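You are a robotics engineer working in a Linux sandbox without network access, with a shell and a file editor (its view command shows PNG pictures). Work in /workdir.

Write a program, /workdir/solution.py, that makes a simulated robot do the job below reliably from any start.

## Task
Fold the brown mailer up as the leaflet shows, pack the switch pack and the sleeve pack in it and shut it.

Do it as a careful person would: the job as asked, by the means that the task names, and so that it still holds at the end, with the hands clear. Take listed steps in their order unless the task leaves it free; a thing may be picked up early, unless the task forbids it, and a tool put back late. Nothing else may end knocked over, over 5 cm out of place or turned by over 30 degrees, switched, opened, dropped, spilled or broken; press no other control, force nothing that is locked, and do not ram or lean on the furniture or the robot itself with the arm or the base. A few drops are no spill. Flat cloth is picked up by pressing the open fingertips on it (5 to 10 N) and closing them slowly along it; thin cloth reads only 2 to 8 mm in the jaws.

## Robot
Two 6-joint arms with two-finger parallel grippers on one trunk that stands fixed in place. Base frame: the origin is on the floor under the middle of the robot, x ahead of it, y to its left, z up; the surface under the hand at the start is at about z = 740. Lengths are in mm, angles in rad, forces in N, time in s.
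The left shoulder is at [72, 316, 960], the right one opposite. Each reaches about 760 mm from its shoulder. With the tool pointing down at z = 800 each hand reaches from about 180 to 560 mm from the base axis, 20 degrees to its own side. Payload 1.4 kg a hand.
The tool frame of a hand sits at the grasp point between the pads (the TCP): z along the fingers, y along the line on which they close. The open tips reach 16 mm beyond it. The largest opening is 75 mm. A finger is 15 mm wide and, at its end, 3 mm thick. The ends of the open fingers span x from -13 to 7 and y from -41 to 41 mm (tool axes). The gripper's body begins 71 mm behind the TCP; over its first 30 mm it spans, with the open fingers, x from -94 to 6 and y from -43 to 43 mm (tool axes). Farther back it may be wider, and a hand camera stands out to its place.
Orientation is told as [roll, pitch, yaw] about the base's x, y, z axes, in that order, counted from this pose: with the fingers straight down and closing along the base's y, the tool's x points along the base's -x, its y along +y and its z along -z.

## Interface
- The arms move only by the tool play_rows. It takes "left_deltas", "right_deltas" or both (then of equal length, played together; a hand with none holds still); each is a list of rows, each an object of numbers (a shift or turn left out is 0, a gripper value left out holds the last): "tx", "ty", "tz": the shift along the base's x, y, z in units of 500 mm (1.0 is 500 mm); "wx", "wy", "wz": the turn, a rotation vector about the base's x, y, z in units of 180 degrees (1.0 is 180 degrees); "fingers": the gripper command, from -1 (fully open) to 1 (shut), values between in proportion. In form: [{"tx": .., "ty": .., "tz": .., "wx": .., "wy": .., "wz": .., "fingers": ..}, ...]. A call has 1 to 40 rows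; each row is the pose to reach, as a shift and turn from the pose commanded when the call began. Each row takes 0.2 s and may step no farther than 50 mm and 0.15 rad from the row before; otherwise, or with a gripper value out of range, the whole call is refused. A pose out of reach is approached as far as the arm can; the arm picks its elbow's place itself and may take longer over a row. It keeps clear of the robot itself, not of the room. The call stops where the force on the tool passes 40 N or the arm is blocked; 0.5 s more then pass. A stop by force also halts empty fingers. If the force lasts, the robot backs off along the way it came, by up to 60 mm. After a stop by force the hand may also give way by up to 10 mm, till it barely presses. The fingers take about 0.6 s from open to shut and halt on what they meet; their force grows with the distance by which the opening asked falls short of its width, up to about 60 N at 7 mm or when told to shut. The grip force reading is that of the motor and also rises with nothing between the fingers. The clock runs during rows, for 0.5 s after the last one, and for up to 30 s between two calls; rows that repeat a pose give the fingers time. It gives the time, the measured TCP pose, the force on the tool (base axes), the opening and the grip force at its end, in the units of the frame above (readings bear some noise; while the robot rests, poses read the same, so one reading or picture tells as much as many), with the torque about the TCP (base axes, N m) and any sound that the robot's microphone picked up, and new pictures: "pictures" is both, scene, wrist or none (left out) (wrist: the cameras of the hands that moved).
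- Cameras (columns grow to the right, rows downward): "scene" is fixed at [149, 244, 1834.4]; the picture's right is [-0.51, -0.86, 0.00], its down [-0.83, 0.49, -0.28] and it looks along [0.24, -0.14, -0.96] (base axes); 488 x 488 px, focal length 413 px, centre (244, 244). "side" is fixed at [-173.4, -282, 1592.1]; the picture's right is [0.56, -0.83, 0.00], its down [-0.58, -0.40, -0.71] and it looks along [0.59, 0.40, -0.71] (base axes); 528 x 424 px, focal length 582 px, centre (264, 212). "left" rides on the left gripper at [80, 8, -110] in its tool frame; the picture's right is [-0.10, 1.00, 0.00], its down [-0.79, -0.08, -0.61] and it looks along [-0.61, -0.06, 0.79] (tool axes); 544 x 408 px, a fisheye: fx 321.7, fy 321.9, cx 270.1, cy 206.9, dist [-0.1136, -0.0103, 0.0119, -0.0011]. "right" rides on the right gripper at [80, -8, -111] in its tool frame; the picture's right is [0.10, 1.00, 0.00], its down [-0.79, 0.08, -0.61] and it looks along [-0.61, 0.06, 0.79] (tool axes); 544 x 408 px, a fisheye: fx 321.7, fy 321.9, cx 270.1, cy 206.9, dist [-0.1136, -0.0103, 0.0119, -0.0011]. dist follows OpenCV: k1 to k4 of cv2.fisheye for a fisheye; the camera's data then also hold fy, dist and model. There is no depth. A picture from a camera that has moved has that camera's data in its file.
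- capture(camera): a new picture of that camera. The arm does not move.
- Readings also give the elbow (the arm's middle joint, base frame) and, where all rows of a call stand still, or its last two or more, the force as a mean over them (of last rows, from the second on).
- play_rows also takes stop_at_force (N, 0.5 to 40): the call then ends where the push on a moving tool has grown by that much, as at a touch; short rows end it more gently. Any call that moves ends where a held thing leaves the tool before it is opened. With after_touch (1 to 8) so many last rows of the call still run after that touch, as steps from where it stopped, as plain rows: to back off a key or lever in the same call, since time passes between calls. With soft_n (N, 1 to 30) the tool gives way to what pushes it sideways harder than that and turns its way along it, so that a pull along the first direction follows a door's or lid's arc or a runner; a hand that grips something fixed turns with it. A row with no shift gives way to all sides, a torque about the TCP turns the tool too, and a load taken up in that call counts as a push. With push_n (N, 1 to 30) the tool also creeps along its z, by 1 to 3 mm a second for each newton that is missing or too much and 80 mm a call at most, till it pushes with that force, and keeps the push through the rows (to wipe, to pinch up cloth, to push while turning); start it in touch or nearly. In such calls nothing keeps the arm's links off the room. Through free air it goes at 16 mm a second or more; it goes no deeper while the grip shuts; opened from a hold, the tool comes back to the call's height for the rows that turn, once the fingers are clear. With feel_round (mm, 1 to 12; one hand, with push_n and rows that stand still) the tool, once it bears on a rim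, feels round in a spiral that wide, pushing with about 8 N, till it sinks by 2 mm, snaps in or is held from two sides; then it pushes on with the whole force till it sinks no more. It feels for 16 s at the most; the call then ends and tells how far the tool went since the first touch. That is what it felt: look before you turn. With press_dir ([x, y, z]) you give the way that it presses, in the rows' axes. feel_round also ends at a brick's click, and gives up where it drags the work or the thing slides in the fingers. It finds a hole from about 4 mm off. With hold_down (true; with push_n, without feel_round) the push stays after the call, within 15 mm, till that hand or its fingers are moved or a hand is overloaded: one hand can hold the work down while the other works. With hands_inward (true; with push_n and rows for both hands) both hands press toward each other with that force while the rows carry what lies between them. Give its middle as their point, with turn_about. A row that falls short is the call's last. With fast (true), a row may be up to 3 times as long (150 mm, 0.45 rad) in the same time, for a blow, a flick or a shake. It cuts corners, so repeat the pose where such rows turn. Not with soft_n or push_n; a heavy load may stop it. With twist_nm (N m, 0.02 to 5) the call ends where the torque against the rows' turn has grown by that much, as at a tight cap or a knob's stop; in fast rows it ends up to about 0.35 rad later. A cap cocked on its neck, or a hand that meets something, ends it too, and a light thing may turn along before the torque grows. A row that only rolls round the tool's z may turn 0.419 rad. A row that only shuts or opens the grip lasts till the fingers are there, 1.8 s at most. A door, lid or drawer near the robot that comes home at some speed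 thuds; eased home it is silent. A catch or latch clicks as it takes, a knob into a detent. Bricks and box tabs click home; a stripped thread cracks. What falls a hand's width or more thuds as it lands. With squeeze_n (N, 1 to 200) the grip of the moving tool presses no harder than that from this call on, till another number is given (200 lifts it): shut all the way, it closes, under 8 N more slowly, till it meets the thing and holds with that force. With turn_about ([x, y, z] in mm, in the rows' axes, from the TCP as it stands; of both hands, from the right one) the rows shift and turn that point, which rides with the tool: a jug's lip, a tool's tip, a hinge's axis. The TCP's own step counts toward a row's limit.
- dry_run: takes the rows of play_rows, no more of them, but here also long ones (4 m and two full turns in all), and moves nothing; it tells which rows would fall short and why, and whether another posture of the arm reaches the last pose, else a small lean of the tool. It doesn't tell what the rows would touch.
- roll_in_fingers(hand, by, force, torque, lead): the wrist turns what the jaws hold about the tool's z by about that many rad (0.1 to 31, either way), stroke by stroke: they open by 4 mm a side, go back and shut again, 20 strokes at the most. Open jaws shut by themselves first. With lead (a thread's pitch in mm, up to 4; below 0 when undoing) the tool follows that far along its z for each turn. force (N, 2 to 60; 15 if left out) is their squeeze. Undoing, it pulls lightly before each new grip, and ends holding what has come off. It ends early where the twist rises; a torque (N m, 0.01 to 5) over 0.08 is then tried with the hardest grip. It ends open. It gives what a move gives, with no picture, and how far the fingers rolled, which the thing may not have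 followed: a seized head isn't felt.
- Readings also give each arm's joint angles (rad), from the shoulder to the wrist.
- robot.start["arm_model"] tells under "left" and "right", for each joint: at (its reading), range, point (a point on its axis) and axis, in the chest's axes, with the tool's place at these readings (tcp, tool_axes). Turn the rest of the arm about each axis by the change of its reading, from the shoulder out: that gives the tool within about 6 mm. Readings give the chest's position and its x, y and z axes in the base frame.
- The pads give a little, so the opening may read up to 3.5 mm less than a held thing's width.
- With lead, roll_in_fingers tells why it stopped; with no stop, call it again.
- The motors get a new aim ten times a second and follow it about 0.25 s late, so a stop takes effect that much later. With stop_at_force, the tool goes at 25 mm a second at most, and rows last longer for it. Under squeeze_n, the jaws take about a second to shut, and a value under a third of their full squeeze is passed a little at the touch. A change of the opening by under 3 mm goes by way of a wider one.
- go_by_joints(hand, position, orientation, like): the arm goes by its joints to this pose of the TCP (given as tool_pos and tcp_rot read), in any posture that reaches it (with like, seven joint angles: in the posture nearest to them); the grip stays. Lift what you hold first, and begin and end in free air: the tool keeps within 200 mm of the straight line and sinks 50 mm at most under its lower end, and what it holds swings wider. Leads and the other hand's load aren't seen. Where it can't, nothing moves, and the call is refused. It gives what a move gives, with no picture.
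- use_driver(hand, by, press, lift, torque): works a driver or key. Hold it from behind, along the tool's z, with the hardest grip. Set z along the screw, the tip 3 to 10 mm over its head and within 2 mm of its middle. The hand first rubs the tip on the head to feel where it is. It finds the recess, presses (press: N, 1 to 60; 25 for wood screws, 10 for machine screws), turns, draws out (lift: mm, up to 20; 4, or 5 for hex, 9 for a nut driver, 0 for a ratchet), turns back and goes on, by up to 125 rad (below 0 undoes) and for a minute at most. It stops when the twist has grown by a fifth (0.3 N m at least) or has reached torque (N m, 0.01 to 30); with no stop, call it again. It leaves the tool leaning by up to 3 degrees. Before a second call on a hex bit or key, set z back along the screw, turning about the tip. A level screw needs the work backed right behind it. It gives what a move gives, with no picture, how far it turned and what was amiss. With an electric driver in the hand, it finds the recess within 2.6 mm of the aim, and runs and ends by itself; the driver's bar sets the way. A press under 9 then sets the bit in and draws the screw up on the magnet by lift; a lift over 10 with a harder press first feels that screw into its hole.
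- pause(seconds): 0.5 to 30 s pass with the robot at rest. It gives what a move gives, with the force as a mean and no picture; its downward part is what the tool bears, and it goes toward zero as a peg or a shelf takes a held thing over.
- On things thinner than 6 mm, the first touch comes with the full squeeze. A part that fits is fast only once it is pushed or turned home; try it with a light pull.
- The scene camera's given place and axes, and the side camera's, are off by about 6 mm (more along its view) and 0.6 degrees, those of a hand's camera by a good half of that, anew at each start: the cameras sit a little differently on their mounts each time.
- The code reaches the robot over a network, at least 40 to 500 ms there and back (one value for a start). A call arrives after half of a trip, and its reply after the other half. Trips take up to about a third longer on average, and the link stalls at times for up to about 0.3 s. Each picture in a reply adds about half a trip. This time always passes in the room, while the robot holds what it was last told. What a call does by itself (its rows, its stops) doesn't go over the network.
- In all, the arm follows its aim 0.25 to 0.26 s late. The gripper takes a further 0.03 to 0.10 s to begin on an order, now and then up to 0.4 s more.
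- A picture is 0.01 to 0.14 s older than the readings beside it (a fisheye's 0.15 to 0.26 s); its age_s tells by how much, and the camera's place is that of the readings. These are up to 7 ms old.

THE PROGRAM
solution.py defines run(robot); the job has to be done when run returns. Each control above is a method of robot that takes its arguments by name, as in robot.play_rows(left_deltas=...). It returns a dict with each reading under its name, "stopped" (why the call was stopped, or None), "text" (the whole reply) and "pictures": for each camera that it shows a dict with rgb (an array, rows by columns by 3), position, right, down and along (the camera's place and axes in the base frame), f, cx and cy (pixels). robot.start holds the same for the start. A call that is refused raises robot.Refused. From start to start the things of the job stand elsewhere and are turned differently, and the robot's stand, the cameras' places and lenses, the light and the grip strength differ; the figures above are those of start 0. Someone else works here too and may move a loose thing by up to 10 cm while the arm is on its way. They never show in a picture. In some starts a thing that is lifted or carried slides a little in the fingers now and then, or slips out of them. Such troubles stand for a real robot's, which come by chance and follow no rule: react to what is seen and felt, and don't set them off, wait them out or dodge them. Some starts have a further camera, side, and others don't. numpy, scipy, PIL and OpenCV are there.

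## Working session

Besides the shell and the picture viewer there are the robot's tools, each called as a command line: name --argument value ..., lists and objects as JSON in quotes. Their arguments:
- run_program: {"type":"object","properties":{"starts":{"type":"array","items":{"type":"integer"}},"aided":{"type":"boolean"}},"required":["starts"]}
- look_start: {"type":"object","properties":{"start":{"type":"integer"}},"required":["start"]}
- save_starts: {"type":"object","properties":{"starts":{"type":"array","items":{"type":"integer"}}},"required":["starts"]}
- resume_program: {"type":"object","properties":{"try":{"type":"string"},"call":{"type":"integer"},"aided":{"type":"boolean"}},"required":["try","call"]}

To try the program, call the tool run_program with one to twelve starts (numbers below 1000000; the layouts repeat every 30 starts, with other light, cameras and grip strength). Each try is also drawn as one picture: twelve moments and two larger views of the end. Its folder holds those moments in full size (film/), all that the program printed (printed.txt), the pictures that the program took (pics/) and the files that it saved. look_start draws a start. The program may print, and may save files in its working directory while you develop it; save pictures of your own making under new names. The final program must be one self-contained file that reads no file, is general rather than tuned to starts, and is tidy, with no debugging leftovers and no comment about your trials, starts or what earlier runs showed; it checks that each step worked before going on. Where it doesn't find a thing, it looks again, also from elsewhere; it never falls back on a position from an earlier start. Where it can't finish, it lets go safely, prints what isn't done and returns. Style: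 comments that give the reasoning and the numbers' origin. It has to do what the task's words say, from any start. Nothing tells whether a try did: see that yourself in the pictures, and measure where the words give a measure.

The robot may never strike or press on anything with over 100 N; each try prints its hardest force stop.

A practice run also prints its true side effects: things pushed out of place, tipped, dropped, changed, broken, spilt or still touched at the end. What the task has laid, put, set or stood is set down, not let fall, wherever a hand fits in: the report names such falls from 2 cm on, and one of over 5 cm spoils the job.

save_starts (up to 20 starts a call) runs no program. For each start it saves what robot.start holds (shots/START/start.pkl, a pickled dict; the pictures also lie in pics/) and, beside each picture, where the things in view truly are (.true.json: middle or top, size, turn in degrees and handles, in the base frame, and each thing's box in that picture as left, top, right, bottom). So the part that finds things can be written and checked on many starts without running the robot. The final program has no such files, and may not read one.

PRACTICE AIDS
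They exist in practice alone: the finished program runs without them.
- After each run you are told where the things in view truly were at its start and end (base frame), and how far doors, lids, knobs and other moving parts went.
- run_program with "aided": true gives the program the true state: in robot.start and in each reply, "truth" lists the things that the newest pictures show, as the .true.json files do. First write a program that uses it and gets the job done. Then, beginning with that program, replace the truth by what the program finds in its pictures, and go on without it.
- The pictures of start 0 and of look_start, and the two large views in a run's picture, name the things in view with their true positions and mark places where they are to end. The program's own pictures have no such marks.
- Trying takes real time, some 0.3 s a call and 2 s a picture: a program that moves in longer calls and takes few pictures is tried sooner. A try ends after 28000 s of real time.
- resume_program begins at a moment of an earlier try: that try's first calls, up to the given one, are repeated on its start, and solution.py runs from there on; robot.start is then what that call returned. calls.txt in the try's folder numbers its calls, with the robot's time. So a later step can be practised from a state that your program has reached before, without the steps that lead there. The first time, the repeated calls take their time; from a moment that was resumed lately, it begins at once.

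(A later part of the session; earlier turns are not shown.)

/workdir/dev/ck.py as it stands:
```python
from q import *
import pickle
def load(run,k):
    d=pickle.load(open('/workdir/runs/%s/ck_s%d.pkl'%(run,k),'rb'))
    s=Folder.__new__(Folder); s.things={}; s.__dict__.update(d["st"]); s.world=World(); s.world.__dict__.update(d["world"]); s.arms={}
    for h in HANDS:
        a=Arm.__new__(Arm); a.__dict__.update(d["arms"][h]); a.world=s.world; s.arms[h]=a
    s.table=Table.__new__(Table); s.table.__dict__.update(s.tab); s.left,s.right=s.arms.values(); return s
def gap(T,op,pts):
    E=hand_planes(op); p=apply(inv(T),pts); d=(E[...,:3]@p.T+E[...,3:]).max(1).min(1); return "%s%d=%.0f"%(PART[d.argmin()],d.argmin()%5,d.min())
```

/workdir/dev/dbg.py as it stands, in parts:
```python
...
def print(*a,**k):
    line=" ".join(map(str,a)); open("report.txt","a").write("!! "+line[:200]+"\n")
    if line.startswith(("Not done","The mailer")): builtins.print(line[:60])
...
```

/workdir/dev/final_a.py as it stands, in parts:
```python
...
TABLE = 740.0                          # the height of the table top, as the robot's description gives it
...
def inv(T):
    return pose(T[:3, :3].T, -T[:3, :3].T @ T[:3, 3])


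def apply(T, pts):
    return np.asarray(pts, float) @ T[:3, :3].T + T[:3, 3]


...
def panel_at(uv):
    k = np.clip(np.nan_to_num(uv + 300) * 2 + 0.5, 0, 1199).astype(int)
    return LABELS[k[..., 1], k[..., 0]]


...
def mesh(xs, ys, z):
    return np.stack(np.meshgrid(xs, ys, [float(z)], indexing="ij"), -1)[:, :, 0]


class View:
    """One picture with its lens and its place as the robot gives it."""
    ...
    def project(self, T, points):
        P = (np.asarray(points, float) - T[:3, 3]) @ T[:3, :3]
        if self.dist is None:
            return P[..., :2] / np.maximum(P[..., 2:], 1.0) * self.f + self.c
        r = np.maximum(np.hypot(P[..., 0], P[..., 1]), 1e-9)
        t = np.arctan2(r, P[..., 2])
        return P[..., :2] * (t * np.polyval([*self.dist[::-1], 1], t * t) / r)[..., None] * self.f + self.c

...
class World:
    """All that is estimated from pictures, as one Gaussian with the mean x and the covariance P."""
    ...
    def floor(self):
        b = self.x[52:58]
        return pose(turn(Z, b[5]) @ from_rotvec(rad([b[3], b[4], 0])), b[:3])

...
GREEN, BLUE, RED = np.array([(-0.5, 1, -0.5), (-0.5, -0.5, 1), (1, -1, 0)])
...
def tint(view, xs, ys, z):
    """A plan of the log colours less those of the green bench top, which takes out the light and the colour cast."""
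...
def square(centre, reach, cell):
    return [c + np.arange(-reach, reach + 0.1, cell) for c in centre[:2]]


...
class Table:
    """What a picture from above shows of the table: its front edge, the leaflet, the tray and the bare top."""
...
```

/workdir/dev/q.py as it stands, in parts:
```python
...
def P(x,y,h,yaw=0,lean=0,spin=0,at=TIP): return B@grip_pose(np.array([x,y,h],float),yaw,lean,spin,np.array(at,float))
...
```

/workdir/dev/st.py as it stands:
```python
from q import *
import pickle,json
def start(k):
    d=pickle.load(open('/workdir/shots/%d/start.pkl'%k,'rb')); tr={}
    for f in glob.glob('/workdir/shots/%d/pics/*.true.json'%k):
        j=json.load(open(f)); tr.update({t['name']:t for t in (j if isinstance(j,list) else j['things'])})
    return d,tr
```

```bash
cd /workdir; cat src/c_x_things.py; cat src/g_packs.py; bash dev/r.sh 099_start105 3 4; bash dev/r.sh 099_start105 14 14 | cut -c1-120
```

```text
# ---- Finding the things

GREEN, BLUE, RED = np.array([(-0.5, 1, -0.5), (-0.5, -0.5, 1), (1, -1, 0)])
# Each pack: its size, the mix of log colours that brings out its ink, and what full ink gives in that mix.
PACKS = {"switch pack": (np.array([115, 54, 18.0]), BLUE, 0.3), "sleeve pack": (np.array([105, 46, 17.0]), GREEN, 0.12)}


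def tint(view, xs, ys, z):
    """A plan of the log colours less those of the green bench top, which takes out the light and the colour cast."""
    colour, seen = view.plan(xs, ys, z)
    light = np.log(colour + 8)
    if seen.sum() < 50:
        return 0 * light, seen
    green = light @ GREEN
    return (light - np.median(light[seen & (green >= np.percentile(green[seen], 55))], 0)) * seen[..., None], seen


def square(centre, reach, cell):
    return [c + np.arange(-reach, reach + 0.1, cell) for c in centre[:2]]


def best_match(images, patterns):
    """The best sum of the images' correlations with their patterns, and the cell under the patterns' middle."""
    total = sum(cv2.matchTemplate(im.astype(np.float32), p.astype(np.float32), cv2.TM_CCORR)
                for im, p in zip(images, patterns))
    _, score, _, (col, row) = cv2.minMaxLoc(total)
    return score, row + len(patterns[0]) // 2, col + len(patterns[0]) // 2


def find_mailer(view, world, reach, yaws):
    """Where the mailer's shape, folded as believed, best covers the brown in a picture from above:
    how well (1 is fully), x, y and yaw."""
    cell, half, M, eye = 4.0, 340, world.ground(), view.T[:3, 3]
    xs, ys = square(M[:3, 3], reach + half, cell)
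    light, seen = tint(view, xs, ys, TABLE)
    # Card is redder than the bench by about 0.4, the orange tray by about 0.9.
    card = np.clip((0.25 - abs(light @ RED - 0.45)) * 12, -1, 1) * seen
    outlines = [apply(inv(M) @ F, [(*p, 0) for p in PANELS[name][3]]) for name, F in world.panels().items()]
    best = (-1,)
    for yaw in yaws:
        shape = np.zeros((int(2 * half / cell) + 1,) * 2, np.float32)
        for outline in outlines:
            ray = apply(pose(turn(Z, yaw), M[:3, 3]), outline) - eye
            shadow = eye + ray * (TABLE - eye[2]) / ray[:, 2:] - M[:3, 3]
            cv2.fillPoly(shape, [np.round((shadow[:, 1::-1] + half) / cell).astype(np.int32)], 1)
        ring = cv2.dilate(shape, np.ones((9, 9), np.uint8)) - shape
        score, row, col = best_match([card, card.clip(0)], [shape / shape.sum(), -ring / shape.sum()])
        best = max(best, (score, xs[row], ys[col], yaw))
    return best


def find_pack(view, name, centre, reach, under=TABLE):
    """The pose of a pack that lies on the level `under` within reach of centre, or None.
    Its top is inked, with a white label along one half."""
    (length, width, height), mix, full = PACKS[name]
    yaws = np.arange(0, 360, 10.0)
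    for cell in (3.0, 1.5):
        xs, ys = square(centre, max(reach + 75, 150), cell)
        light, _ = tint(view, xs, ys, under + height)
        near = abs(xs - centre[0]) <= reach + 75
        light, xs, ys = light[near][:, near], xs[near], ys[near]
        images = np.clip(light @ mix / full, 0, 1), np.clip(light.min(2) / 0.35, 0, 1)
        best = (-1,)
        for yaw in yaws:
            a, b, _ = np.moveaxis(mesh(*square((0, 0), 75, cell), 0) @ turn(Z, yaw), 2, 0)
            outside = np.maximum(abs(a) - length / 2, abs(b) - width / 2)
            label = (abs(a) < 0.455 * length) & (abs(b + 0.19 * width) < 0.24 * width)
            inked, ring = (outside < 0) & ~label, (outside > 2) & (outside < 14)
            inked, label, ring = (mask / mask.sum() for mask in (inked, label, ring))
            score, row, col = best_match(images, (inked - (label + ring) / 2, (label - ring) / 2))
            best = max(best, (score, xs[row], ys[col], yaw))
        # A white strip with no ink round it scores 0.5 at the most.
        if best[0] < 0.55:
            return None
        centre, reach, yaws = best[1:3], 9, best[3] + np.arange(-8, 9, 2.0)
    return pose(turn(Z, best[3]), (*centre, under + height / 2))


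class Table:
    """What a picture from above shows of the table: its front edge, the leaflet, the tray and the bare top."""

    def __init__(self, view):
        self.cell = 5.0
        self.xs, self.ys = np.arange(100, 1000, self.cell), np.arange(-750, 750, self.cell)
        light, seen = tint(view, self.xs, self.ys, TABLE)
        light = cv2.blur(light, (3, 3))
        places = mesh(self.xs, self.ys, TABLE)

        def biggest(mask, least):
            blobs = ndimage.label(ndimage.binary_opening(ndimage.binary_fill_holes(mask), np.ones((least, least))))[0]
            return (blobs > 0) & (blobs == np.bincount(blobs[blobs > 0], minlength=1).argmax())
        # The table stands square to the robot. Its edges are where the count of cells with the top's colour,
        # less those with another, is greatest. Card may overhang, so it counts for neither. A much lighter green
        # is the floor in front, but to the sides it may be sunlight on the top.
        green, pale = (light @ GREEN > -0.045) & (abs(light @ RED) < 0.12), light.mean(2) > 0.4
        vote = np.where(green & ~pale, 1, -1) * (seen & (light @ RED < 0.2))
        self.edge = self.xs[vote[self.xs < 550][:, abs(self.ys) < 380].sum(1).cumsum().argmin()]
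        count = (vote * ~(green & pale))[abs(self.xs - self.edge - 130) < 110].sum(0).cumsum()
        self.unseen = places[~seen][::7]
        # A shadow may look like an end, but the table is wider than the robot (450 mm to either side).
        self.ends = self.ys[[np.where(self.ys <= -450, count, np.inf).argmin(),
                             np.where(self.ys >= 450, count, -np.inf).argmax()]]
        self.leaflet = self._tent(places[biggest((light.min(2) > 0.3) & (light @ GREEN < -0.05) & (places[..., 0] > 520)
                                                 & (abs(places[..., 1]) < 400), 3)])
        tray = biggest(light @ RED > 0.65, 5)
        self.tray = places[::2, ::2][tray[::2, ::2]] + 28 * Z

    def under(self, places):
        """Which of these places (x, y) are on the table, in front of the leaflet."""
        x, y = np.moveaxis(places, -1, 0)
        return (x > self.edge) & (places @ self.back[:2] < self.near) & (self.ends[0] < y) & (y < self.ends[1])

    def leaflet_gap(self, points):
        """How far these points stay in front of the leaflet."""
        return (self.near + 0.27 * (points[:, 2] - TABLE) - points @ self.back).min()

    def _tent(self, white):
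        """Points on the leaflet, a tent of 280 mm height: its foot is the long near side of the white patch."""
        self.back, self.near = X, self.edge + 400
        if len(white) < 300:
            return np.zeros((0, 3))
        white = white[white[:, 0] < white[:, 0].min() + 130]
        hull = white[cv2.convexHull(white[:, :2].astype(np.float32), returnPoints=False)[:, 0]]
        backs = [turn(Z, a) @ X for a in range(-25, 26)]
        back = max(backs, key=lambda d: (white @ d < (hull @ d).min() + 14).sum())
        along, near = np.cross(Z, back), (hull @ back).min()
        self.back, self.near = back, near
        foot = white[white @ back < near + 30] @ along
        # It leans back by more than the 15 degrees that are allowed for.
        return np.array([(near + 0.27 * h + depth) * back + a * along + (TABLE + h) * Z
                         for k, a in enumerate(np.linspace(foot.min(), foot.max(), 23)) for h in range(0, 281, 14)
                         for depth in (range(0, 150, 20) if k % 22 == 0 else (0,))])


class Packer(Setup):
    """Handling the two packs."""

    def locate(self, name):
        """Find a pack on the table: from above, then with the arms out of the way, then with the hands' cameras."""
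        def search(camera):
            self.note_pack(name, find_pack(self.view(camera), name, (450, 0), 620))
            return self.packs[name] is not None
        if search("scene"):
            return
        self.stand_back(self.left, self.right)
        if search("scene"):
            return
        for arm in self.arms.values():
            self.travel(arm, hand_at((330, arm.sign * 400, 960), aim(arm.sign * 15, 5)), 75)
            if search(arm.hand):
                return
        raise Trouble(f"the {name} is not to be seen")

    def grasps(self, arm, name, P, plain=False):
        """The tool poses, best first, that take a pack at P across its width with the tips 4 mm over the table.
        Only a plain one, upright at the middle, fits into the box."""
        height = PACKS[name][0][2]
        card = self.card()
        points = np.concatenate([[(0, 0, 0)], card[card[:, 2] > TABLE + 6],
                                 *(p for other, p in self.things.items() if other != name)])
        kinds = sorted(itertools.product((8, 0, 20, 30, 40, -12, -25), (0, 9, -9), (0, -30, 30)),
                       key=lambda k: abs(k[0] - 8) + 2 * abs(k[1]) + abs(k[2]) / 2)
        for lean, tilt, along in kinds[:2] if plain else kinds:
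            grip = hand_at((along, 0, 4 + abs(tilt) / 2 - height / 2), turn(X, tilt) @ aim(0, lean))
            for T in sorted((P @ pose(turn(Z, flip)) @ grip for flip in (0, 180)), key=lambda T: -arm.room(T)):
                if min(arm.room(T), arm.room(shifted(T, 45 * Z))) > 0.07 and arm.clearance(T, {75}, points, 0) > 4:
                    yield T

    def grasp(self, arm, name, plain=False):
        return next(self.grasps(arm, name, self.packs[name], plain), None)

    def carrier(self, name):
        """The arm on the pack's side."""
        if self.packs[name] is None:
            self.locate(name)
        return self.left if self.packs[name][1, 3] > self.world["y"] else self.right

    def pick(self, arm, name, plain=False):
        """Hover over the pack till its own camera sees it where it was thought to be, then take it and lift it."""
        size = PACKS[name][0]
        self.release(arm)
        for _ in range(5):
            believed, T = self.packs[name], self.grasp(arm, name, plain)
            if T is None:
                raise Trouble(f"the {arm.hand} hand can't take the {name} as it lies")
            self.travel(arm, shifted(T, 45 * Z), 75)
            self.wait(0.8)      # the picture is older than its readings, so a far-stretched arm must have come to rest
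            seen = find_pack(self.view(arm.hand), name, believed[:3, 3], 30, believed[2, 3] - size[2] / 2)
            if seen is None:
                self.locate(name)
                continue
            self.note_pack(name, seen)
            if np.linalg.norm(seen[:3, 3] - believed[:3, 3]) < 12 and abs(seen[:3, 0] @ believed[:3, 0]) > 0.98:
                break
        else:
            raise Trouble(f"the {name} is not where it seems to be")
        T = seen @ pose(turn(Z, 180 * (seen[:3, 0] @ believed[:3, 0] < 0))) @ inv(believed) @ T
        arm.task, arm.way_out = name, (75, T[2, :3] * 45)
        self.move(arm, shifted(T, 24 * Z), speed=60)
        self.settle(arm, within=3)
        self.move(arm, T, speed=50)
        # 15 N holds a pack many times over and doesn't crush it.
        self.move(arm, dict(open=0, rows=6), squeeze_n=15)
        self.check_grip(arm, name)
        self.note_pack(name, None)
        arm.load = inv(T) @ seen, size / 2
        self.move(arm, shifted(T, 25 * Z))

    @staticmethod
    def check_grip(arm, name):
        if abs(arm.opening - PACKS[name][0][1]) > 6:
            raise Trouble(f"the {name} is not in the {arm.hand} hand")

    def set_down(self, arm, name, T, out):
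        """Lower the pack till it bears on something, open only a little, and rise by `out`."""
        self.move(arm, shifted(T, 12 * Z))
        self.settle(arm, within=2)
        self.move(arm, T, dict(force=-2 * Z), speed=40)
        self.check_grip(arm, name)
        arm.load, arm.way_out = None, (PACKS[name][0][1] + 8, T[:3, :3].T @ out)
        self.move(arm, dict(open=arm.way_out[0], force=-Z, rows=3), squeeze_n=200)
        self.release(arm)

    def in_the_way(self, name, P):
        """By how much a pack at P is nearer than 315 mm to where the mailer is folded: the side flaps reach
        223 mm, and the fingers work beyond them."""
        middle = min(400, self.table.near / self.table.back[0] - 290), 10
        half = PACKS[name][0] / 2
        return 315 - np.linalg.norm(apply(P, lattice(-half, half, 30))[:, :2] - middle, axis=1).min()

    def parking(self, arm, name):
        """The tool pose that lays the carried pack aside, on the bare table, where a plain grasp can take it."""
        (seat, half), table = arm.load, self.table
        tree, here = cKDTree(np.concatenate([self.card(), *self.things.values()])), arm.goal @ seat
        places = [pose(turn(Z, yaw), (x, arm.sign * y, TABLE + half[2])) for x in np.arange(table.edge + 60, 560, 25)
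                  for y in range(280, 480, 15) for yaw in range(0, 360, 20)]
        unseen = cKDTree(np.r_[[(0, 0, 0)], table.unseen])

        def cost(P):    # out of the way and in the scene camera's sight, with little carrying and turning
            return (4 * max(0, self.in_the_way(name, P) + 35) + 2 * max(0, 70 - unseen.query(P[:3, 3])[0])
                    + np.linalg.norm(P[:3, 3] - here[:3, 3]) / 4 - 20 * P[:3, 0] @ here[:3, 0])
        for P in sorted(places, key=cost):
            points = apply(P, lattice(-half, half, 30))
            if (points[:, 0].min() > table.edge + 25 and table.ends[0] + 25 < points[:, 1].min()
                    and points[:, 1].max() < table.ends[1] - 25 and tree.query(points)[0].min() > 30
                    and min(arm.room(shifted(P, h * Z) @ inv(seat)) for h in (0, 45)) > 0.1
                    and arm.clearance(shifted(P, 9 * Z) @ inv(seat), {75}, tree.data, 0) > 4
                    and any(arm.room(T) > 0.2 for T in self.grasps(arm, name, P, True))):
                return P @ inv(seat)
        return shifted(arm.goal, -25 * Z)

    def lay_aside(self, name):
        """Move a pack that lies in the way of the folding, or where no plain grasp can take it."""
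        arm = self.carrier(name)
        if self.grasp(arm, name, True) is not None and (self.latched or self.in_the_way(name, self.packs[name]) < 0):
            return
        if self.latched and self.grasp(arm, name) is None:      # it lies too close by the box, so that makes way
            holder = self.left if arm is self.right and "L" in self.latched else self.right
            away = 70 * unit(self.place()[:2] - self.packs[name][:2, 3])
            self.bring(np.r_[self.place()[:2] + away, 0], self.side_hold(holder), by=holder)
            self.rest(holder)
            self.locate(name)
        try:
            self.pick(arm, name)
            T, seat = self.parking(arm, name), arm.load[0]
            self.travel(arm, shifted(T, 25 * Z))
            self.set_down(arm, name, T, 45 * Z)
        finally:
            arm.load = None
        self.note_pack(name, T @ seat)
        self.rest(arm)

    def mind_packs(self):
        """Look from above whether someone has shifted a pack that is waiting, and keep it out of the way."""
        waiting = {name: P for name, P in self.packs.items() if P is not None}
        view = self.view("scene") if waiting else None
        for name, P in waiting.items():
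            seen = find_pack(view, name, P[:3, 3], 130)
            if seen is not None and np.linalg.norm(seen[:3, 3] - P[:3, 3]) > 35:
                self.note_pack(name, seen)
                self.lay_aside(name)

    def box_pose(self, arm, level):
        """The tool pose that has a pack in the middle of the box: the pack in the hand, else one in a plain grasp."""
        T = self.put((-1, 0, level + 5), aim(-arm.sign * 90, 8))
        if arm.load is None:
            return T
        seat, half = arm.load
        return max((self.bench() @ pose(turn(Z, yaw), (-1, 0, level + 1 + half[2])) @ inv(seat) for yaw in (90, -90)),
                   key=lambda U: U[:3, 0] @ T[:3, 0])

    def find_packed(self, name, level, *cameras):
        """The pack's pose, if one of these cameras sees it lying within the box's walls."""
        half, B = PACKS[name][0] / 2, self.bench()
        for camera in cameras:
            P = find_pack(self.view(camera), name, B[:3, 3], 45, TABLE + level)
            if P is not None and (abs(apply(inv(B) @ P, lattice(-half, half))[:, :2]) < (60, 88)).all():
                return P
        return None

    def carry_in(self, name, level):
        """The box is turned by 45 degrees towards the carrying arm, so that the wrist clears the open lid. The pack
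        goes round the wing, just so high that the hand's camera passes over the lid, and stays over the table."""
        self.lay_aside(name)
        arm, back = self.carrier(name), np.clip(self.table.edge - 210, 20, 85)
        holder, above = self.other(arm), (88 - level) * Z
        self.bring((400 + back, arm.sign * 0.66 * back, arm.sign * 45), self.side_hold(holder)
                   + poses_of(arm, [shifted(self.box_pose(arm, level), k * above) for k in (0, 1)]), by=holder)
        self.rest(holder)
        self.watch(arm)
        self.see(3, cameras=("scene", arm.hand))
        self.pick(arm, name, True)
        for x, y, height in ((80, 215, 125), (10, 205, 125), (-10, 150, 88)):
            T = shifted(self.box_pose(arm, height), self.along(x, arm.sign * y, 0))
            if arm.room(T) > 0.03 and arm.clearance(T, {50}, self.obstacles(arm)) > 8:
                self.travel(arm, T)
                self.check_grip(arm, name)
        for _ in range(3):
            self.travel(arm, shifted(self.box_pose(arm, level), above + self.along(-10, 0, 0)))
            if not self.track():
                break
        self.check_grip(arm, name)
        return arm

    def pack(self, name, level):
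        """Lay a pack into the middle of the box, on this level. One that has slipped from the fingers into the box
        is set straight too, if the fingers fit in beside it."""
        inside = None
        if self.packs[name] is None:
            self.stand_back(self.left, self.right)
            inside = self.find_packed(name, level, "scene")
        try:
            if inside is None:
                arm = self.carry_in(name, level)
            else:
                arm = self.left if self.place()[2] > 0 else self.right
                if next(self.grasps(arm, name, inside, True), None) is None:
                    return
                self.note_pack(name, inside)
                self.pick(arm, name, True)
            self.set_down(arm, name, self.box_pose(arm, level), (88 - level) * Z + self.along(-8, 0, 0))
        finally:
            self.left.load = self.right.load = None
            if inside is not None:
                self.note_pack(name, None)
        if self.find_packed(name, level, arm.hand, "scene") is None:
            raise Trouble(f"the {name} is not to be seen in the box")
        self.watch(arm)
        self.see(3, cameras=("scene", arm.hand))
== 3 lay the switch pack aside
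60 end 374,162,78 e(0,-0,-0) 
ck 61 t102
== 4 lay the sleeve pack aside
62 end 374,162,78 e(0,-0,-0)  sw(419,-372,749),0
ck 63 t104
== 5 fold the back wall
== 14 pack the switch pack
309 slide 0.79 420,-16,-45 e(3,-0,-1) bL=90 fL=90 iL=87/94 tL=93/86
314 carry_in 0.79 420,-16,-45 e(3,0,-0) iL=88/94 tL=92/86
!! pack the switch pack: the switch pack is not in the right hand
326 recover 0.79 419,-16,-45 e(2,-0,0) iL=88/94 tL=92/86
331 carry_in 0.79 420,-16,-45 e(3,0,0) iL=88/94 tL=92/86
!! pack the switch pack: the switch pack is not in the right hand
343 recover 0.80 420,-16,-45 e(3,0,0) iL=88/94 tL=92/86
348 carry_in 0.77 420,-16,-45 e(3,0,0) iL=88/94 tL=92/86
370 pack 0.77 420,-16,-45 e(3,0,0) iL=88/94 tL=92/86 sw(416,-16,752),0
ck 371 t859
== 15 pack the sleeve pack
```

```bash
cd /workdir; ls runs/099_start105/pics | grep png | sed -n 1,40p | tr '\n' ' '; cd dev; python3 - <<'E'
from ck import *
s=load('099_start105',3); t=s.table
print(len(t.tray), t.tray.min(0) if len(t.tray) else None, t.tray.max(0) if len(t.tray) else None, t.ends, t.edge)
v=View.__new__(View); v.__dict__.update(pickle.load(open('/workdir/runs/099_start105/ck_s3.pkl','rb'))['overview'][0])
im=cv2.resize(v.rgb[...,::-1],None,fx=1.4,fy=1.4)
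for p in v.project(v.T,t.tray): cv2.circle(im,tuple((p*1.4).astype(int)),1,(255,255,0),-1)
h=cv2.resize(v.hidden,None,fx=1.4,fy=1.4)>0; im[h]=im[h]//2+np.array([60,0,0],np.uint8)
import glob
b=cv2.resize(cv2.imread(sorted(glob.glob('/workdir/runs/099_start108/pics/*scene.png'))[-3]),None,fx=1.4,fy=1.4)
cv2.imwrite('a.png',np.hstack([im,b[:im.shape[0]]]) if b.shape[0]>=im.shape[0] else np.hstack([im[:b.shape[0]],b]))
E
```

```text
000_left.png 000_right.png 000_scene.png 000_side.png 001_scene.png 005_scene.png 009_scene.png 010_left.png 012_scene.png 013_left.png 015_scene.png 016_left.png 018_scene.png 019_left.png 020_scene.png 021_left.png 024_scene.png 025_left.png 031_scene.png 032_right.png 034_scene.png 035_right.png 037_scene.png 038_right.png 040_scene.png 041_right.png 042_scene.png 043_right.png 045_scene.png 046_right.png 050_scene.png 054_right.png 073_scene.png 075_scene.png 079_scene.png 082_scene.png 083_left.png 084_right.png 088_scene.png 090_scene.png 288 [ 240. -500.  768.] [ 590. -400.  768.] [-750.  655.] 180.0
```

View /workdir/dev/a.png

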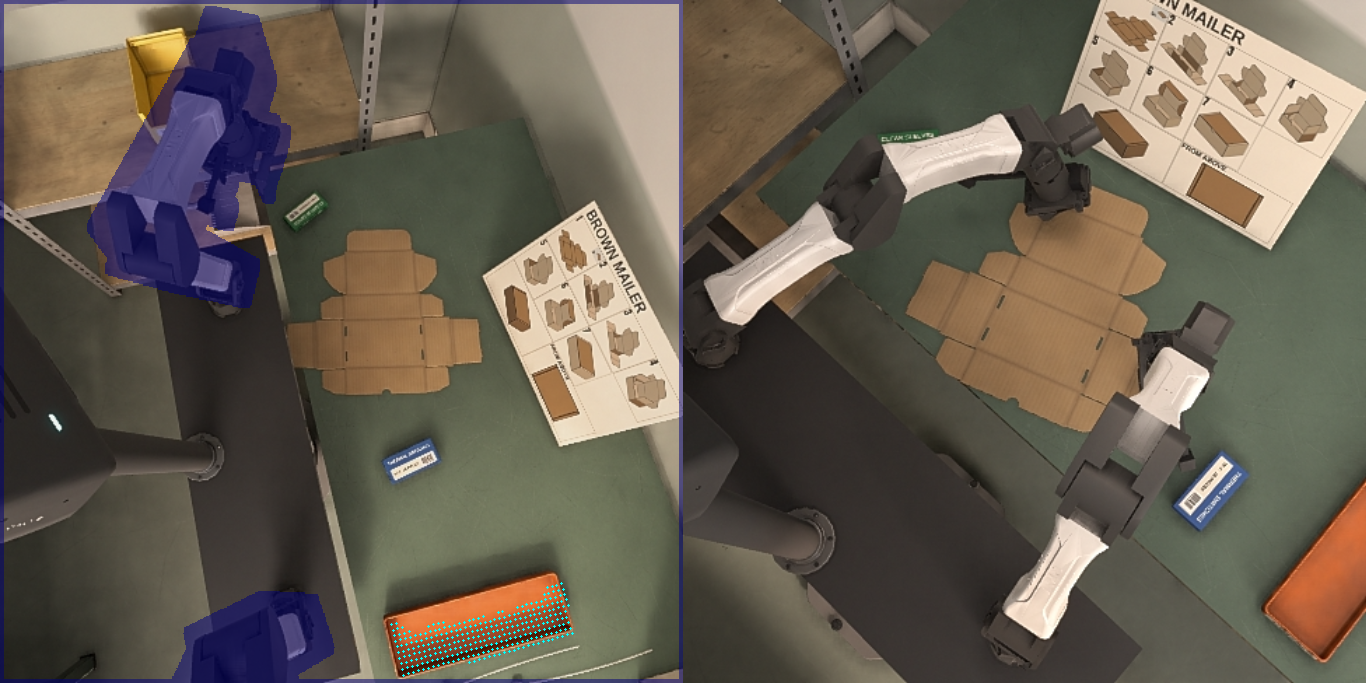

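```bash
cd /workdir/dev; ls ../shots | wc -l; cat > ov.py <<'E'
from ck import *
def overviews():
    seen=set()
    for f in sorted(glob.glob('/workdir/runs/0[7-9]*/ck_s3.pkl')+glob.glob('/workdir/runs/1*/ck_s3.pkl'))[::-1]:
        k=int(f.split('start')[1].split('/')[0].split('_')[0])
        if k in seen: continue
        seen.add(k); d=pickle.load(open(f,'rb'))
        if not d['overview']: continue
        v=View.__new__(View); v.__dict__.update(d['overview'][0]); w=World(); w.__dict__.update(d['world']); yield k,v,w
E
python3 - <<'E'
from ov import *
from st import start
TR={}
for k in map(int,os.listdir('/workdir/shots')):
    t=start(k)[1].get('scrap tray')
    if t: TR[k%30]=t
print(len(TR),list(TR.values())[0]['size'])
rows=[]
for k,v,w in overviews():
    xs,ys=np.arange(100,1000,5.),np.arange(-750,750,5.); light,seen=tint(v,xs,ys,TABLE); P=mesh(xs,ys,TABLE); red=cv2.blur(light,(3,3))@RED
    card=ndimage.binary_erosion(panel_at(apply(inv(w.floor()),P)[...,:2])!=255,iterations=2)&seen
    t=Table(v).tray; ext=np.ptp(t,axis=0)[:2] if len(t) else (0,0)
    tr=[np.nan]*2
    if k%30 in TR:
        m=(abs(P[...,:2]-TR[k%30]['centre'][:2])<(160,48)).all(2)&seen
        if m.sum()>50: tr=np.percentile(red[m],[8,75])
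    meds=[]
    for reach in (4,140,300):
        a,b=square(w.floor()[:3,3],reach+340,4.); l,s_=tint(v,a,b,TABLE); c=ndimage.binary_erosion(panel_at(apply(inv(w.floor()),mesh(a,b,TABLE))[...,:2])!=255,iterations=2)&s_; meds.append(np.median((l@RED)[c]))
    rows.append((k,*np.percentile(red[card],[5,50,95]),*meds,*tr,*ext))
R=np.array(rows); print(len(R)); print(np.nanpercentile(R[:,1:],[0,5,25,50,75,95,100],axis=0))
print(R[(R[:,2]>0.6)|(R[:,7]<0.66)|(R[:,2]<0.4)])
E
```

```text
30
12 [110.0, 360.0, 28.0]
70
[[  0.28   0.29   0.31   0.29   0.3    0.27   0.25   0.64   0.     0.  ]
 [  0.3    0.31   0.32   0.31   0.31   0.3    0.47   0.7    0.     0.  ]
 [  0.31   0.32   0.33   0.32   0.32   0.31   0.55   0.71 162.5   72.5 ]
 [  0.32   0.33   0.34   0.32   0.33   0.32   0.66   0.73 340.   100.  ]
 [  0.33   0.34   0.35   0.33   0.34   0.33   0.68   0.74 350.   110.  ]
 [  0.34   0.36   0.37   0.35   0.36   0.35   0.7    0.75 350.   110.  ]
 [  0.35   0.37   0.39   0.37   0.37   0.36   0.71   0.75 360.   120.  ]]
[[ 90.     0.32   0.33   0.34   0.33   0.33   0.31   0.67   0.71 350.   110.  ]
 [110.     0.3    0.31   0.33   0.31   0.31   0.31   0.55   0.73 350.   120.  ]
 [109.     0.32   0.32   0.33   0.32   0.32   0.32   0.68   0.72 350.   110.  ]
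 [108.     0.31   0.32   0.33   0.31   0.32   0.31   0.65   0.71 190.   100.  ]
 [107.     0.3    0.31   0.32   0.31   0.31   0.31    nan    nan 110.    50.  ]
 [106.     0.34   0.35   0.37   0.34   0.35   0.35    nan    nan 340.   110.  ]
 [105.     0.31   0.33   0.34   0.34   0.34   0.31    nan    nan 350.   100.  ]
 [104.     0.31   0.32   0.34   0.32   0.32   0.32   0.68   0.73 350.   100.  ]
 [103.     0.32   0.33   0.34   0.33   0.33   0.32    nan    nan 120.    50.  ]
 [102.     0.33   0.34   0.35   0.34   0.34   0.32    nan    nan 350.   100.  ]
 [101.     0.33   0.34   0.35   0.33   0.33   0.33    nan    nan   0.     0.  ]
 [100.     0.32   0.33   0.34   0.33   0.33   0.32    nan    nan 340.    90.  ]
 [125.     0.31   0.33   0.33   0.33   0.32   0.32    nan    nan   0.     0.  ]
 [119.     0.31   0.32   0.33   0.31   0.32   0.31    nan    nan 340.    40.  ]
 [ 86.     0.32   0.33   0.34   0.33   0.33   0.33    nan    nan 210.   100.  ]
 [ 85.     0.34   0.35   0.36   0.34   0.35   0.35   0.5    0.75  90.    50.  ]
 [ 84.     0.32   0.32   0.34   0.32   0.32   0.32   0.49   0.73  80.    50.  ]
 [ 83.     0.32   0.33   0.34   0.33   0.33   0.32   0.66   0.71 340.   110.  ]
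 [ 82.     0.32   0.33   0.34   0.32   0.32   0.32    nan    nan   0.     0.  ]
 [ 81.     0.31   0.32   0.33   0.31   0.32   0.31   0.55   0.7  160.    90.  ]
 [ 80.     0.31   0.32   0.33   0.31   0.32   0.32   0.25   0.7  210.   110.  ]
 [ 79.     0.34   0.35   0.39   0.34   0.34   0.34   0.68   0.74 250.    90.  ]
 [ 78.     0.32   0.33   0.34   0.33   0.33   0.33   0.46   0.72  20.    20.  ]
 [ 77.     0.33   0.37   0.38   0.36   0.37   0.36    nan    nan 340.   110.  ]
 [ 76.     0.33   0.34   0.34   0.33   0.34   0.33    nan    nan   0.     0.  ]
 [ 75.     0.32   0.32   0.34   0.31   0.32   0.3     nan    nan   0.     0.  ]
 [ 91.     0.33   0.34   0.35   0.34   0.34   0.33   0.68   0.72 350.   110.  ]
 [ 74.     0.32   0.33   0.34   0.32   0.33   0.33   0.57   0.74 150.    80.  ]
 [ 72.     0.32   0.33   0.34   0.32   0.34   0.3     nan    nan 310.   110.  ]
 [ 70.     0.34   0.34   0.35   0.34   0.34   0.34    nan    nan 350.   110.  ]
 [ 69.     0.33   0.34   0.34   0.33   0.33   0.33    nan    nan   0.     0.  ]
 [ 68.     0.32   0.33   0.34   0.33   0.33   0.32    nan    nan 350.   110.  ]
 [ 67.     0.29   0.3    0.33   0.29   0.3    0.3     nan    nan  60.    70.  ]
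 [ 66.     0.3    0.31   0.32   0.32   0.32   0.31    nan    nan 200.   100.  ]
 [ 65.     0.35   0.36   0.37   0.35   0.36   0.36   0.68   0.73 190.   110.  ]
 [ 64.     0.33   0.34   0.35   0.34   0.34   0.34    nan    nan 260.   100.  ]
 [ 62.     0.31   0.32   0.33   0.32   0.32   0.31    nan    nan 350.   100.  ]
 [ 60.     0.33   0.34   0.34   0.35   0.35   0.3    0.57   0.73 200.   100.  ]
 [ 59.     0.31   0.32   0.33   0.31   0.32   0.31    nan    nan 350.   110.  ]
 [ 58.     0.33   0.34   0.35   0.34   0.34   0.33   0.68   0.73 350.   110.  ]
 [ 56.     0.31   0.32   0.33   0.32   0.32   0.32    nan    nan 150.    40.  ]
 [ 55.     0.31   0.37   0.39   0.37   0.37   0.36   0.65   0.7  340.   100.  ]
 [ 51.     0.34   0.34   0.35   0.34   0.34   0.34   0.69   0.74 350.   110.  ]
 [ 50.     0.34   0.35   0.36   0.31   0.34   0.34   0.53   0.73 300.   100.  ]
 [ 49.     0.31   0.32   0.32   0.32   0.32   0.31   0.65   0.69 350.   110.  ]
 [ 47.     0.33   0.34   0.35   0.33   0.33   0.31    nan    nan 340.   100.  ]
 [ 45.     0.32   0.33   0.34   0.32   0.32   0.31    nan    nan 350.   110.  ]
 [ 43.     0.33   0.35   0.36   0.35   0.35   0.35    nan    nan 300.   100.  ]
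 [ 41.     0.32   0.33   0.34   0.32   0.33   0.32    nan    nan 350.   100.  ]
 [ 33.     0.31   0.32   0.33   0.31   0.31   0.32    nan    nan 350.   110.  ]
 [ 57.     0.33   0.34   0.35   0.34   0.34   0.33    nan    nan 360.   100.  ]
 [ 54.     0.35   0.35   0.36   0.32   0.34   0.35   0.71   0.75 350.   100.  ]
 [ 53.     0.33   0.34   0.35   0.33   0.34   0.33   0.7    0.74 350.   110.  ]
 [ 52.     0.31   0.31   0.33   0.31   0.3    0.3     nan    nan   0.     0.  ]
 [ 44.     0.35   0.36   0.37   0.33   0.37   0.36   0.57   0.74 170.    60.  ]
 [ 40.     0.32   0.32   0.33   0.31   0.32   0.32    nan    nan 350.   100.  ]
 [ 48.     0.32   0.33   0.34   0.32   0.33   0.33   0.7    0.74 270.   100.  ]
 [ 46.     0.31   0.31   0.33   0.31   0.31   0.3     nan    nan 350.   110.  ]
 [ 39.     0.32   0.32   0.33   0.32   0.32   0.31    nan    nan 230.   100.  ]
 [ 37.     0.34   0.35   0.36   0.34   0.34   0.34    nan    nan 350.   100.  ]
 [ 36.     0.32   0.33   0.34   0.33   0.33   0.32    nan    nan   0.     0.  ]
 [ 34.     0.3    0.31   0.32   0.31   0.31   0.31    nan    nan 340.   110.  ]
 [ 32.     0.3    0.3    0.31   0.3    0.3    0.3     nan    nan 230.   110.  ]
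 [  8.     0.32   0.33   0.34   0.32   0.32   0.32    nan    nan 350.   110.  ]
 [ 61.     0.32   0.32   0.34   0.32   0.32   0.31   0.68   0.72 350.   100.  ]
 [ 42.     0.33   0.34   0.35   0.34   0.34   0.32    nan    nan 350.   110.  ]
 [ 35.     0.32   0.33   0.35   0.33   0.33   0.33   0.68   0.73 290.   110.  ]
 [ 19.     0.28   0.29   0.31   0.3    0.3    0.27   0.47   0.64  40.    40.  ]
 [  0.     0.32   0.33   0.34   0.32   0.32   0.32   0.66   0.71 350.   110.  ]
 [  3.     0.32   0.33   0.35   0.33   0.33   0.33    nan    nan 350.   110.  ]]
```

```bash
cd /workdir; wc -l src/*.py; cat src/c_x_things.py
```

```text
   171 src/a_kin.py
   111 src/b_model.py
   325 src/c_world.py
   134 src/c_x_things.py
   397 src/d_rig.py
   296 src/e_bench.py
    96 src/f_setup.py
   217 src/g_packs.py
   509 src/h_fold.py
  2256 total


# ---- Finding the things

GREEN, BLUE, RED = np.array([(-0.5, 1, -0.5), (-0.5, -0.5, 1), (1, -1, 0)])
# Each pack: its size, the mix of log colours that brings out its ink, and what full ink gives in that mix.
PACKS = {"switch pack": (np.array([115, 54, 18.0]), BLUE, 0.3), "sleeve pack": (np.array([105, 46, 17.0]), GREEN, 0.12)}


def tint(view, xs, ys, z):
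    """A plan of the log colours less those of the green bench top, which takes out the light and the colour cast."""
    colour, seen = view.plan(xs, ys, z)
    light = np.log(colour + 8)
    if seen.sum() < 50:
        return 0 * light, seen
    green = light @ GREEN
    return (light - np.median(light[seen & (green >= np.percentile(green[seen], 55))], 0)) * seen[..., None], seen


def square(centre, reach, cell):
    return [c + np.arange(-reach, reach + 0.1, cell) for c in centre[:2]]


def best_match(images, patterns):
    """The best sum of the images' correlations with their patterns, and the cell under the patterns' middle."""
    total = sum(cv2.matchTemplate(im.astype(np.float32), p.astype(np.float32), cv2.TM_CCORR)
                for im, p in zip(images, patterns))
    _, score, _, (col, row) = cv2.minMaxLoc(total)
    return score, row + len(patterns[0]) // 2, col + len(patterns[0]) // 2


def find_mailer(view, world, reach, yaws):
    """Where the mailer's shape, folded as believed, best covers the brown in a picture from above:
    how well (1 is fully), x, y and yaw."""
    cell, half, M, eye = 4.0, 340, world.ground(), view.T[:3, 3]
    xs, ys = square(M[:3, 3], reach + half, cell)
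    light, seen = tint(view, xs, ys, TABLE)
    # Card is redder than the bench by about 0.4, the orange tray by about 0.9.
    card = np.clip((0.25 - abs(light @ RED - 0.45)) * 12, -1, 1) * seen
    outlines = [apply(inv(M) @ F, [(*p, 0) for p in PANELS[name][3]]) for name, F in world.panels().items()]
    best = (-1,)
    for yaw in yaws:
        shape = np.zeros((int(2 * half / cell) + 1,) * 2, np.float32)
        for outline in outlines:
            ray = apply(pose(turn(Z, yaw), M[:3, 3]), outline) - eye
            shadow = eye + ray * (TABLE - eye[2]) / ray[:, 2:] - M[:3, 3]
            cv2.fillPoly(shape, [np.round((shadow[:, 1::-1] + half) / cell).astype(np.int32)], 1)
        ring = cv2.dilate(shape, np.ones((9, 9), np.uint8)) - shape
        score, row, col = best_match([card, card.clip(0)], [shape / shape.sum(), -ring / shape.sum()])
        best = max(best, (score, xs[row], ys[col], yaw))
    return best


def find_pack(view, name, centre, reach, under=TABLE):
    """The pose of a pack that lies on the level `under` within reach of centre, or None.
    Its top is inked, with a white label along one half."""
    (length, width, height), mix, full = PACKS[name]
    yaws = np.arange(0, 360, 10.0)
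    for cell in (3.0, 1.5):
        xs, ys = square(centre, max(reach + 75, 150), cell)
        light, _ = tint(view, xs, ys, under + height)
        near = abs(xs - centre[0]) <= reach + 75
        light, xs, ys = light[near][:, near], xs[near], ys[near]
        images = np.clip(light @ mix / full, 0, 1), np.clip(light.min(2) / 0.35, 0, 1)
        best = (-1,)
        for yaw in yaws:
            a, b, _ = np.moveaxis(mesh(*square((0, 0), 75, cell), 0) @ turn(Z, yaw), 2, 0)
            outside = np.maximum(abs(a) - length / 2, abs(b) - width / 2)
            label = (abs(a) < 0.455 * length) & (abs(b + 0.19 * width) < 0.24 * width)
            inked, ring = (outside < 0) & ~label, (outside > 2) & (outside < 14)
            inked, label, ring = (mask / mask.sum() for mask in (inked, label, ring))
            score, row, col = best_match(images, (inked - (label + ring) / 2, (label - ring) / 2))
            best = max(best, (score, xs[row], ys[col], yaw))
        # A white strip with no ink round it scores 0.5 at the most.
        if best[0] < 0.55:
            return None
        centre, reach, yaws = best[1:3], 9, best[3] + np.arange(-8, 9, 2.0)
    return pose(turn(Z, best[3]), (*centre, under + height / 2))


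class Table:
    """What a picture from above shows of the table: its front edge, the leaflet, the tray and the bare top."""

    def __init__(self, view):
        self.cell = 5.0
        self.xs, self.ys = np.arange(100, 1000, self.cell), np.arange(-750, 750, self.cell)
        light, seen = tint(view, self.xs, self.ys, TABLE)
        light = cv2.blur(light, (3, 3))
        places = mesh(self.xs, self.ys, TABLE)

        def biggest(mask, least):
            blobs = ndimage.label(ndimage.binary_opening(ndimage.binary_fill_holes(mask), np.ones((least, least))))[0]
            return (blobs > 0) & (blobs == np.bincount(blobs[blobs > 0], minlength=1).argmax())
        # The table stands square to the robot. Its edges are where the count of cells with the top's colour,
        # less those with another, is greatest. Card may overhang, so it counts for neither. A much lighter green
        # is the floor in front, but to the sides it may be sunlight on the top.
        green, pale = (light @ GREEN > -0.045) & (abs(light @ RED) < 0.12), light.mean(2) > 0.4
        vote = np.where(green & ~pale, 1, -1) * (seen & (light @ RED < 0.2))
        self.edge = self.xs[vote[self.xs < 550][:, abs(self.ys) < 380].sum(1).cumsum().argmin()]
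        count = (vote * ~(green & pale))[abs(self.xs - self.edge - 130) < 110].sum(0).cumsum()
        self.unseen = places[~seen][::7]
        # A shadow may look like an end, but the table is wider than the robot (450 mm to either side).
        self.ends = self.ys[[np.where(self.ys <= -450, count, np.inf).argmin(),
                             np.where(self.ys >= 450, count, -np.inf).argmax()]]
        self.leaflet = self._tent(places[biggest((light.min(2) > 0.3) & (light @ GREEN < -0.05) & (places[..., 0] > 520)
                                                 & (abs(places[..., 1]) < 400), 3)])
        tray = biggest(light @ RED > 0.65, 5)
        self.tray = places[::2, ::2][tray[::2, ::2]] + 28 * Z

    def under(self, places):
        """Which of these places (x, y) are on the table, in front of the leaflet."""
        x, y = np.moveaxis(places, -1, 0)
        return (x > self.edge) & (places @ self.back[:2] < self.near) & (self.ends[0] < y) & (y < self.ends[1])

    def leaflet_gap(self, points):
        """How far these points stay in front of the leaflet."""
        return (self.near + 0.27 * (points[:, 2] - TABLE) - points @ self.back).min()

    def _tent(self, white):
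        """Points on the leaflet, a tent of 280 mm height: its foot is the long near side of the white patch."""
        self.back, self.near = X, self.edge + 400
        if len(white) < 300:
            return np.zeros((0, 3))
        white = white[white[:, 0] < white[:, 0].min() + 130]
        hull = white[cv2.convexHull(white[:, :2].astype(np.float32), returnPoints=False)[:, 0]]
        backs = [turn(Z, a) @ X for a in range(-25, 26)]
        back = max(backs, key=lambda d: (white @ d < (hull @ d).min() + 14).sum())
        along, near = np.cross(Z, back), (hull @ back).min()
        self.back, self.near = back, near
        foot = white[white @ back < near + 30] @ along
        # It leans back by more than the 15 degrees that are allowed for.
        return np.array([(near + 0.27 * h + depth) * back + a * along + (TABLE + h) * Z
                         for k, a in enumerate(np.linspace(foot.min(), foot.max(), 23)) for h in range(0, 281, 14)
                         for depth in (range(0, 150, 20) if k % 22 == 0 else (0,))])
```

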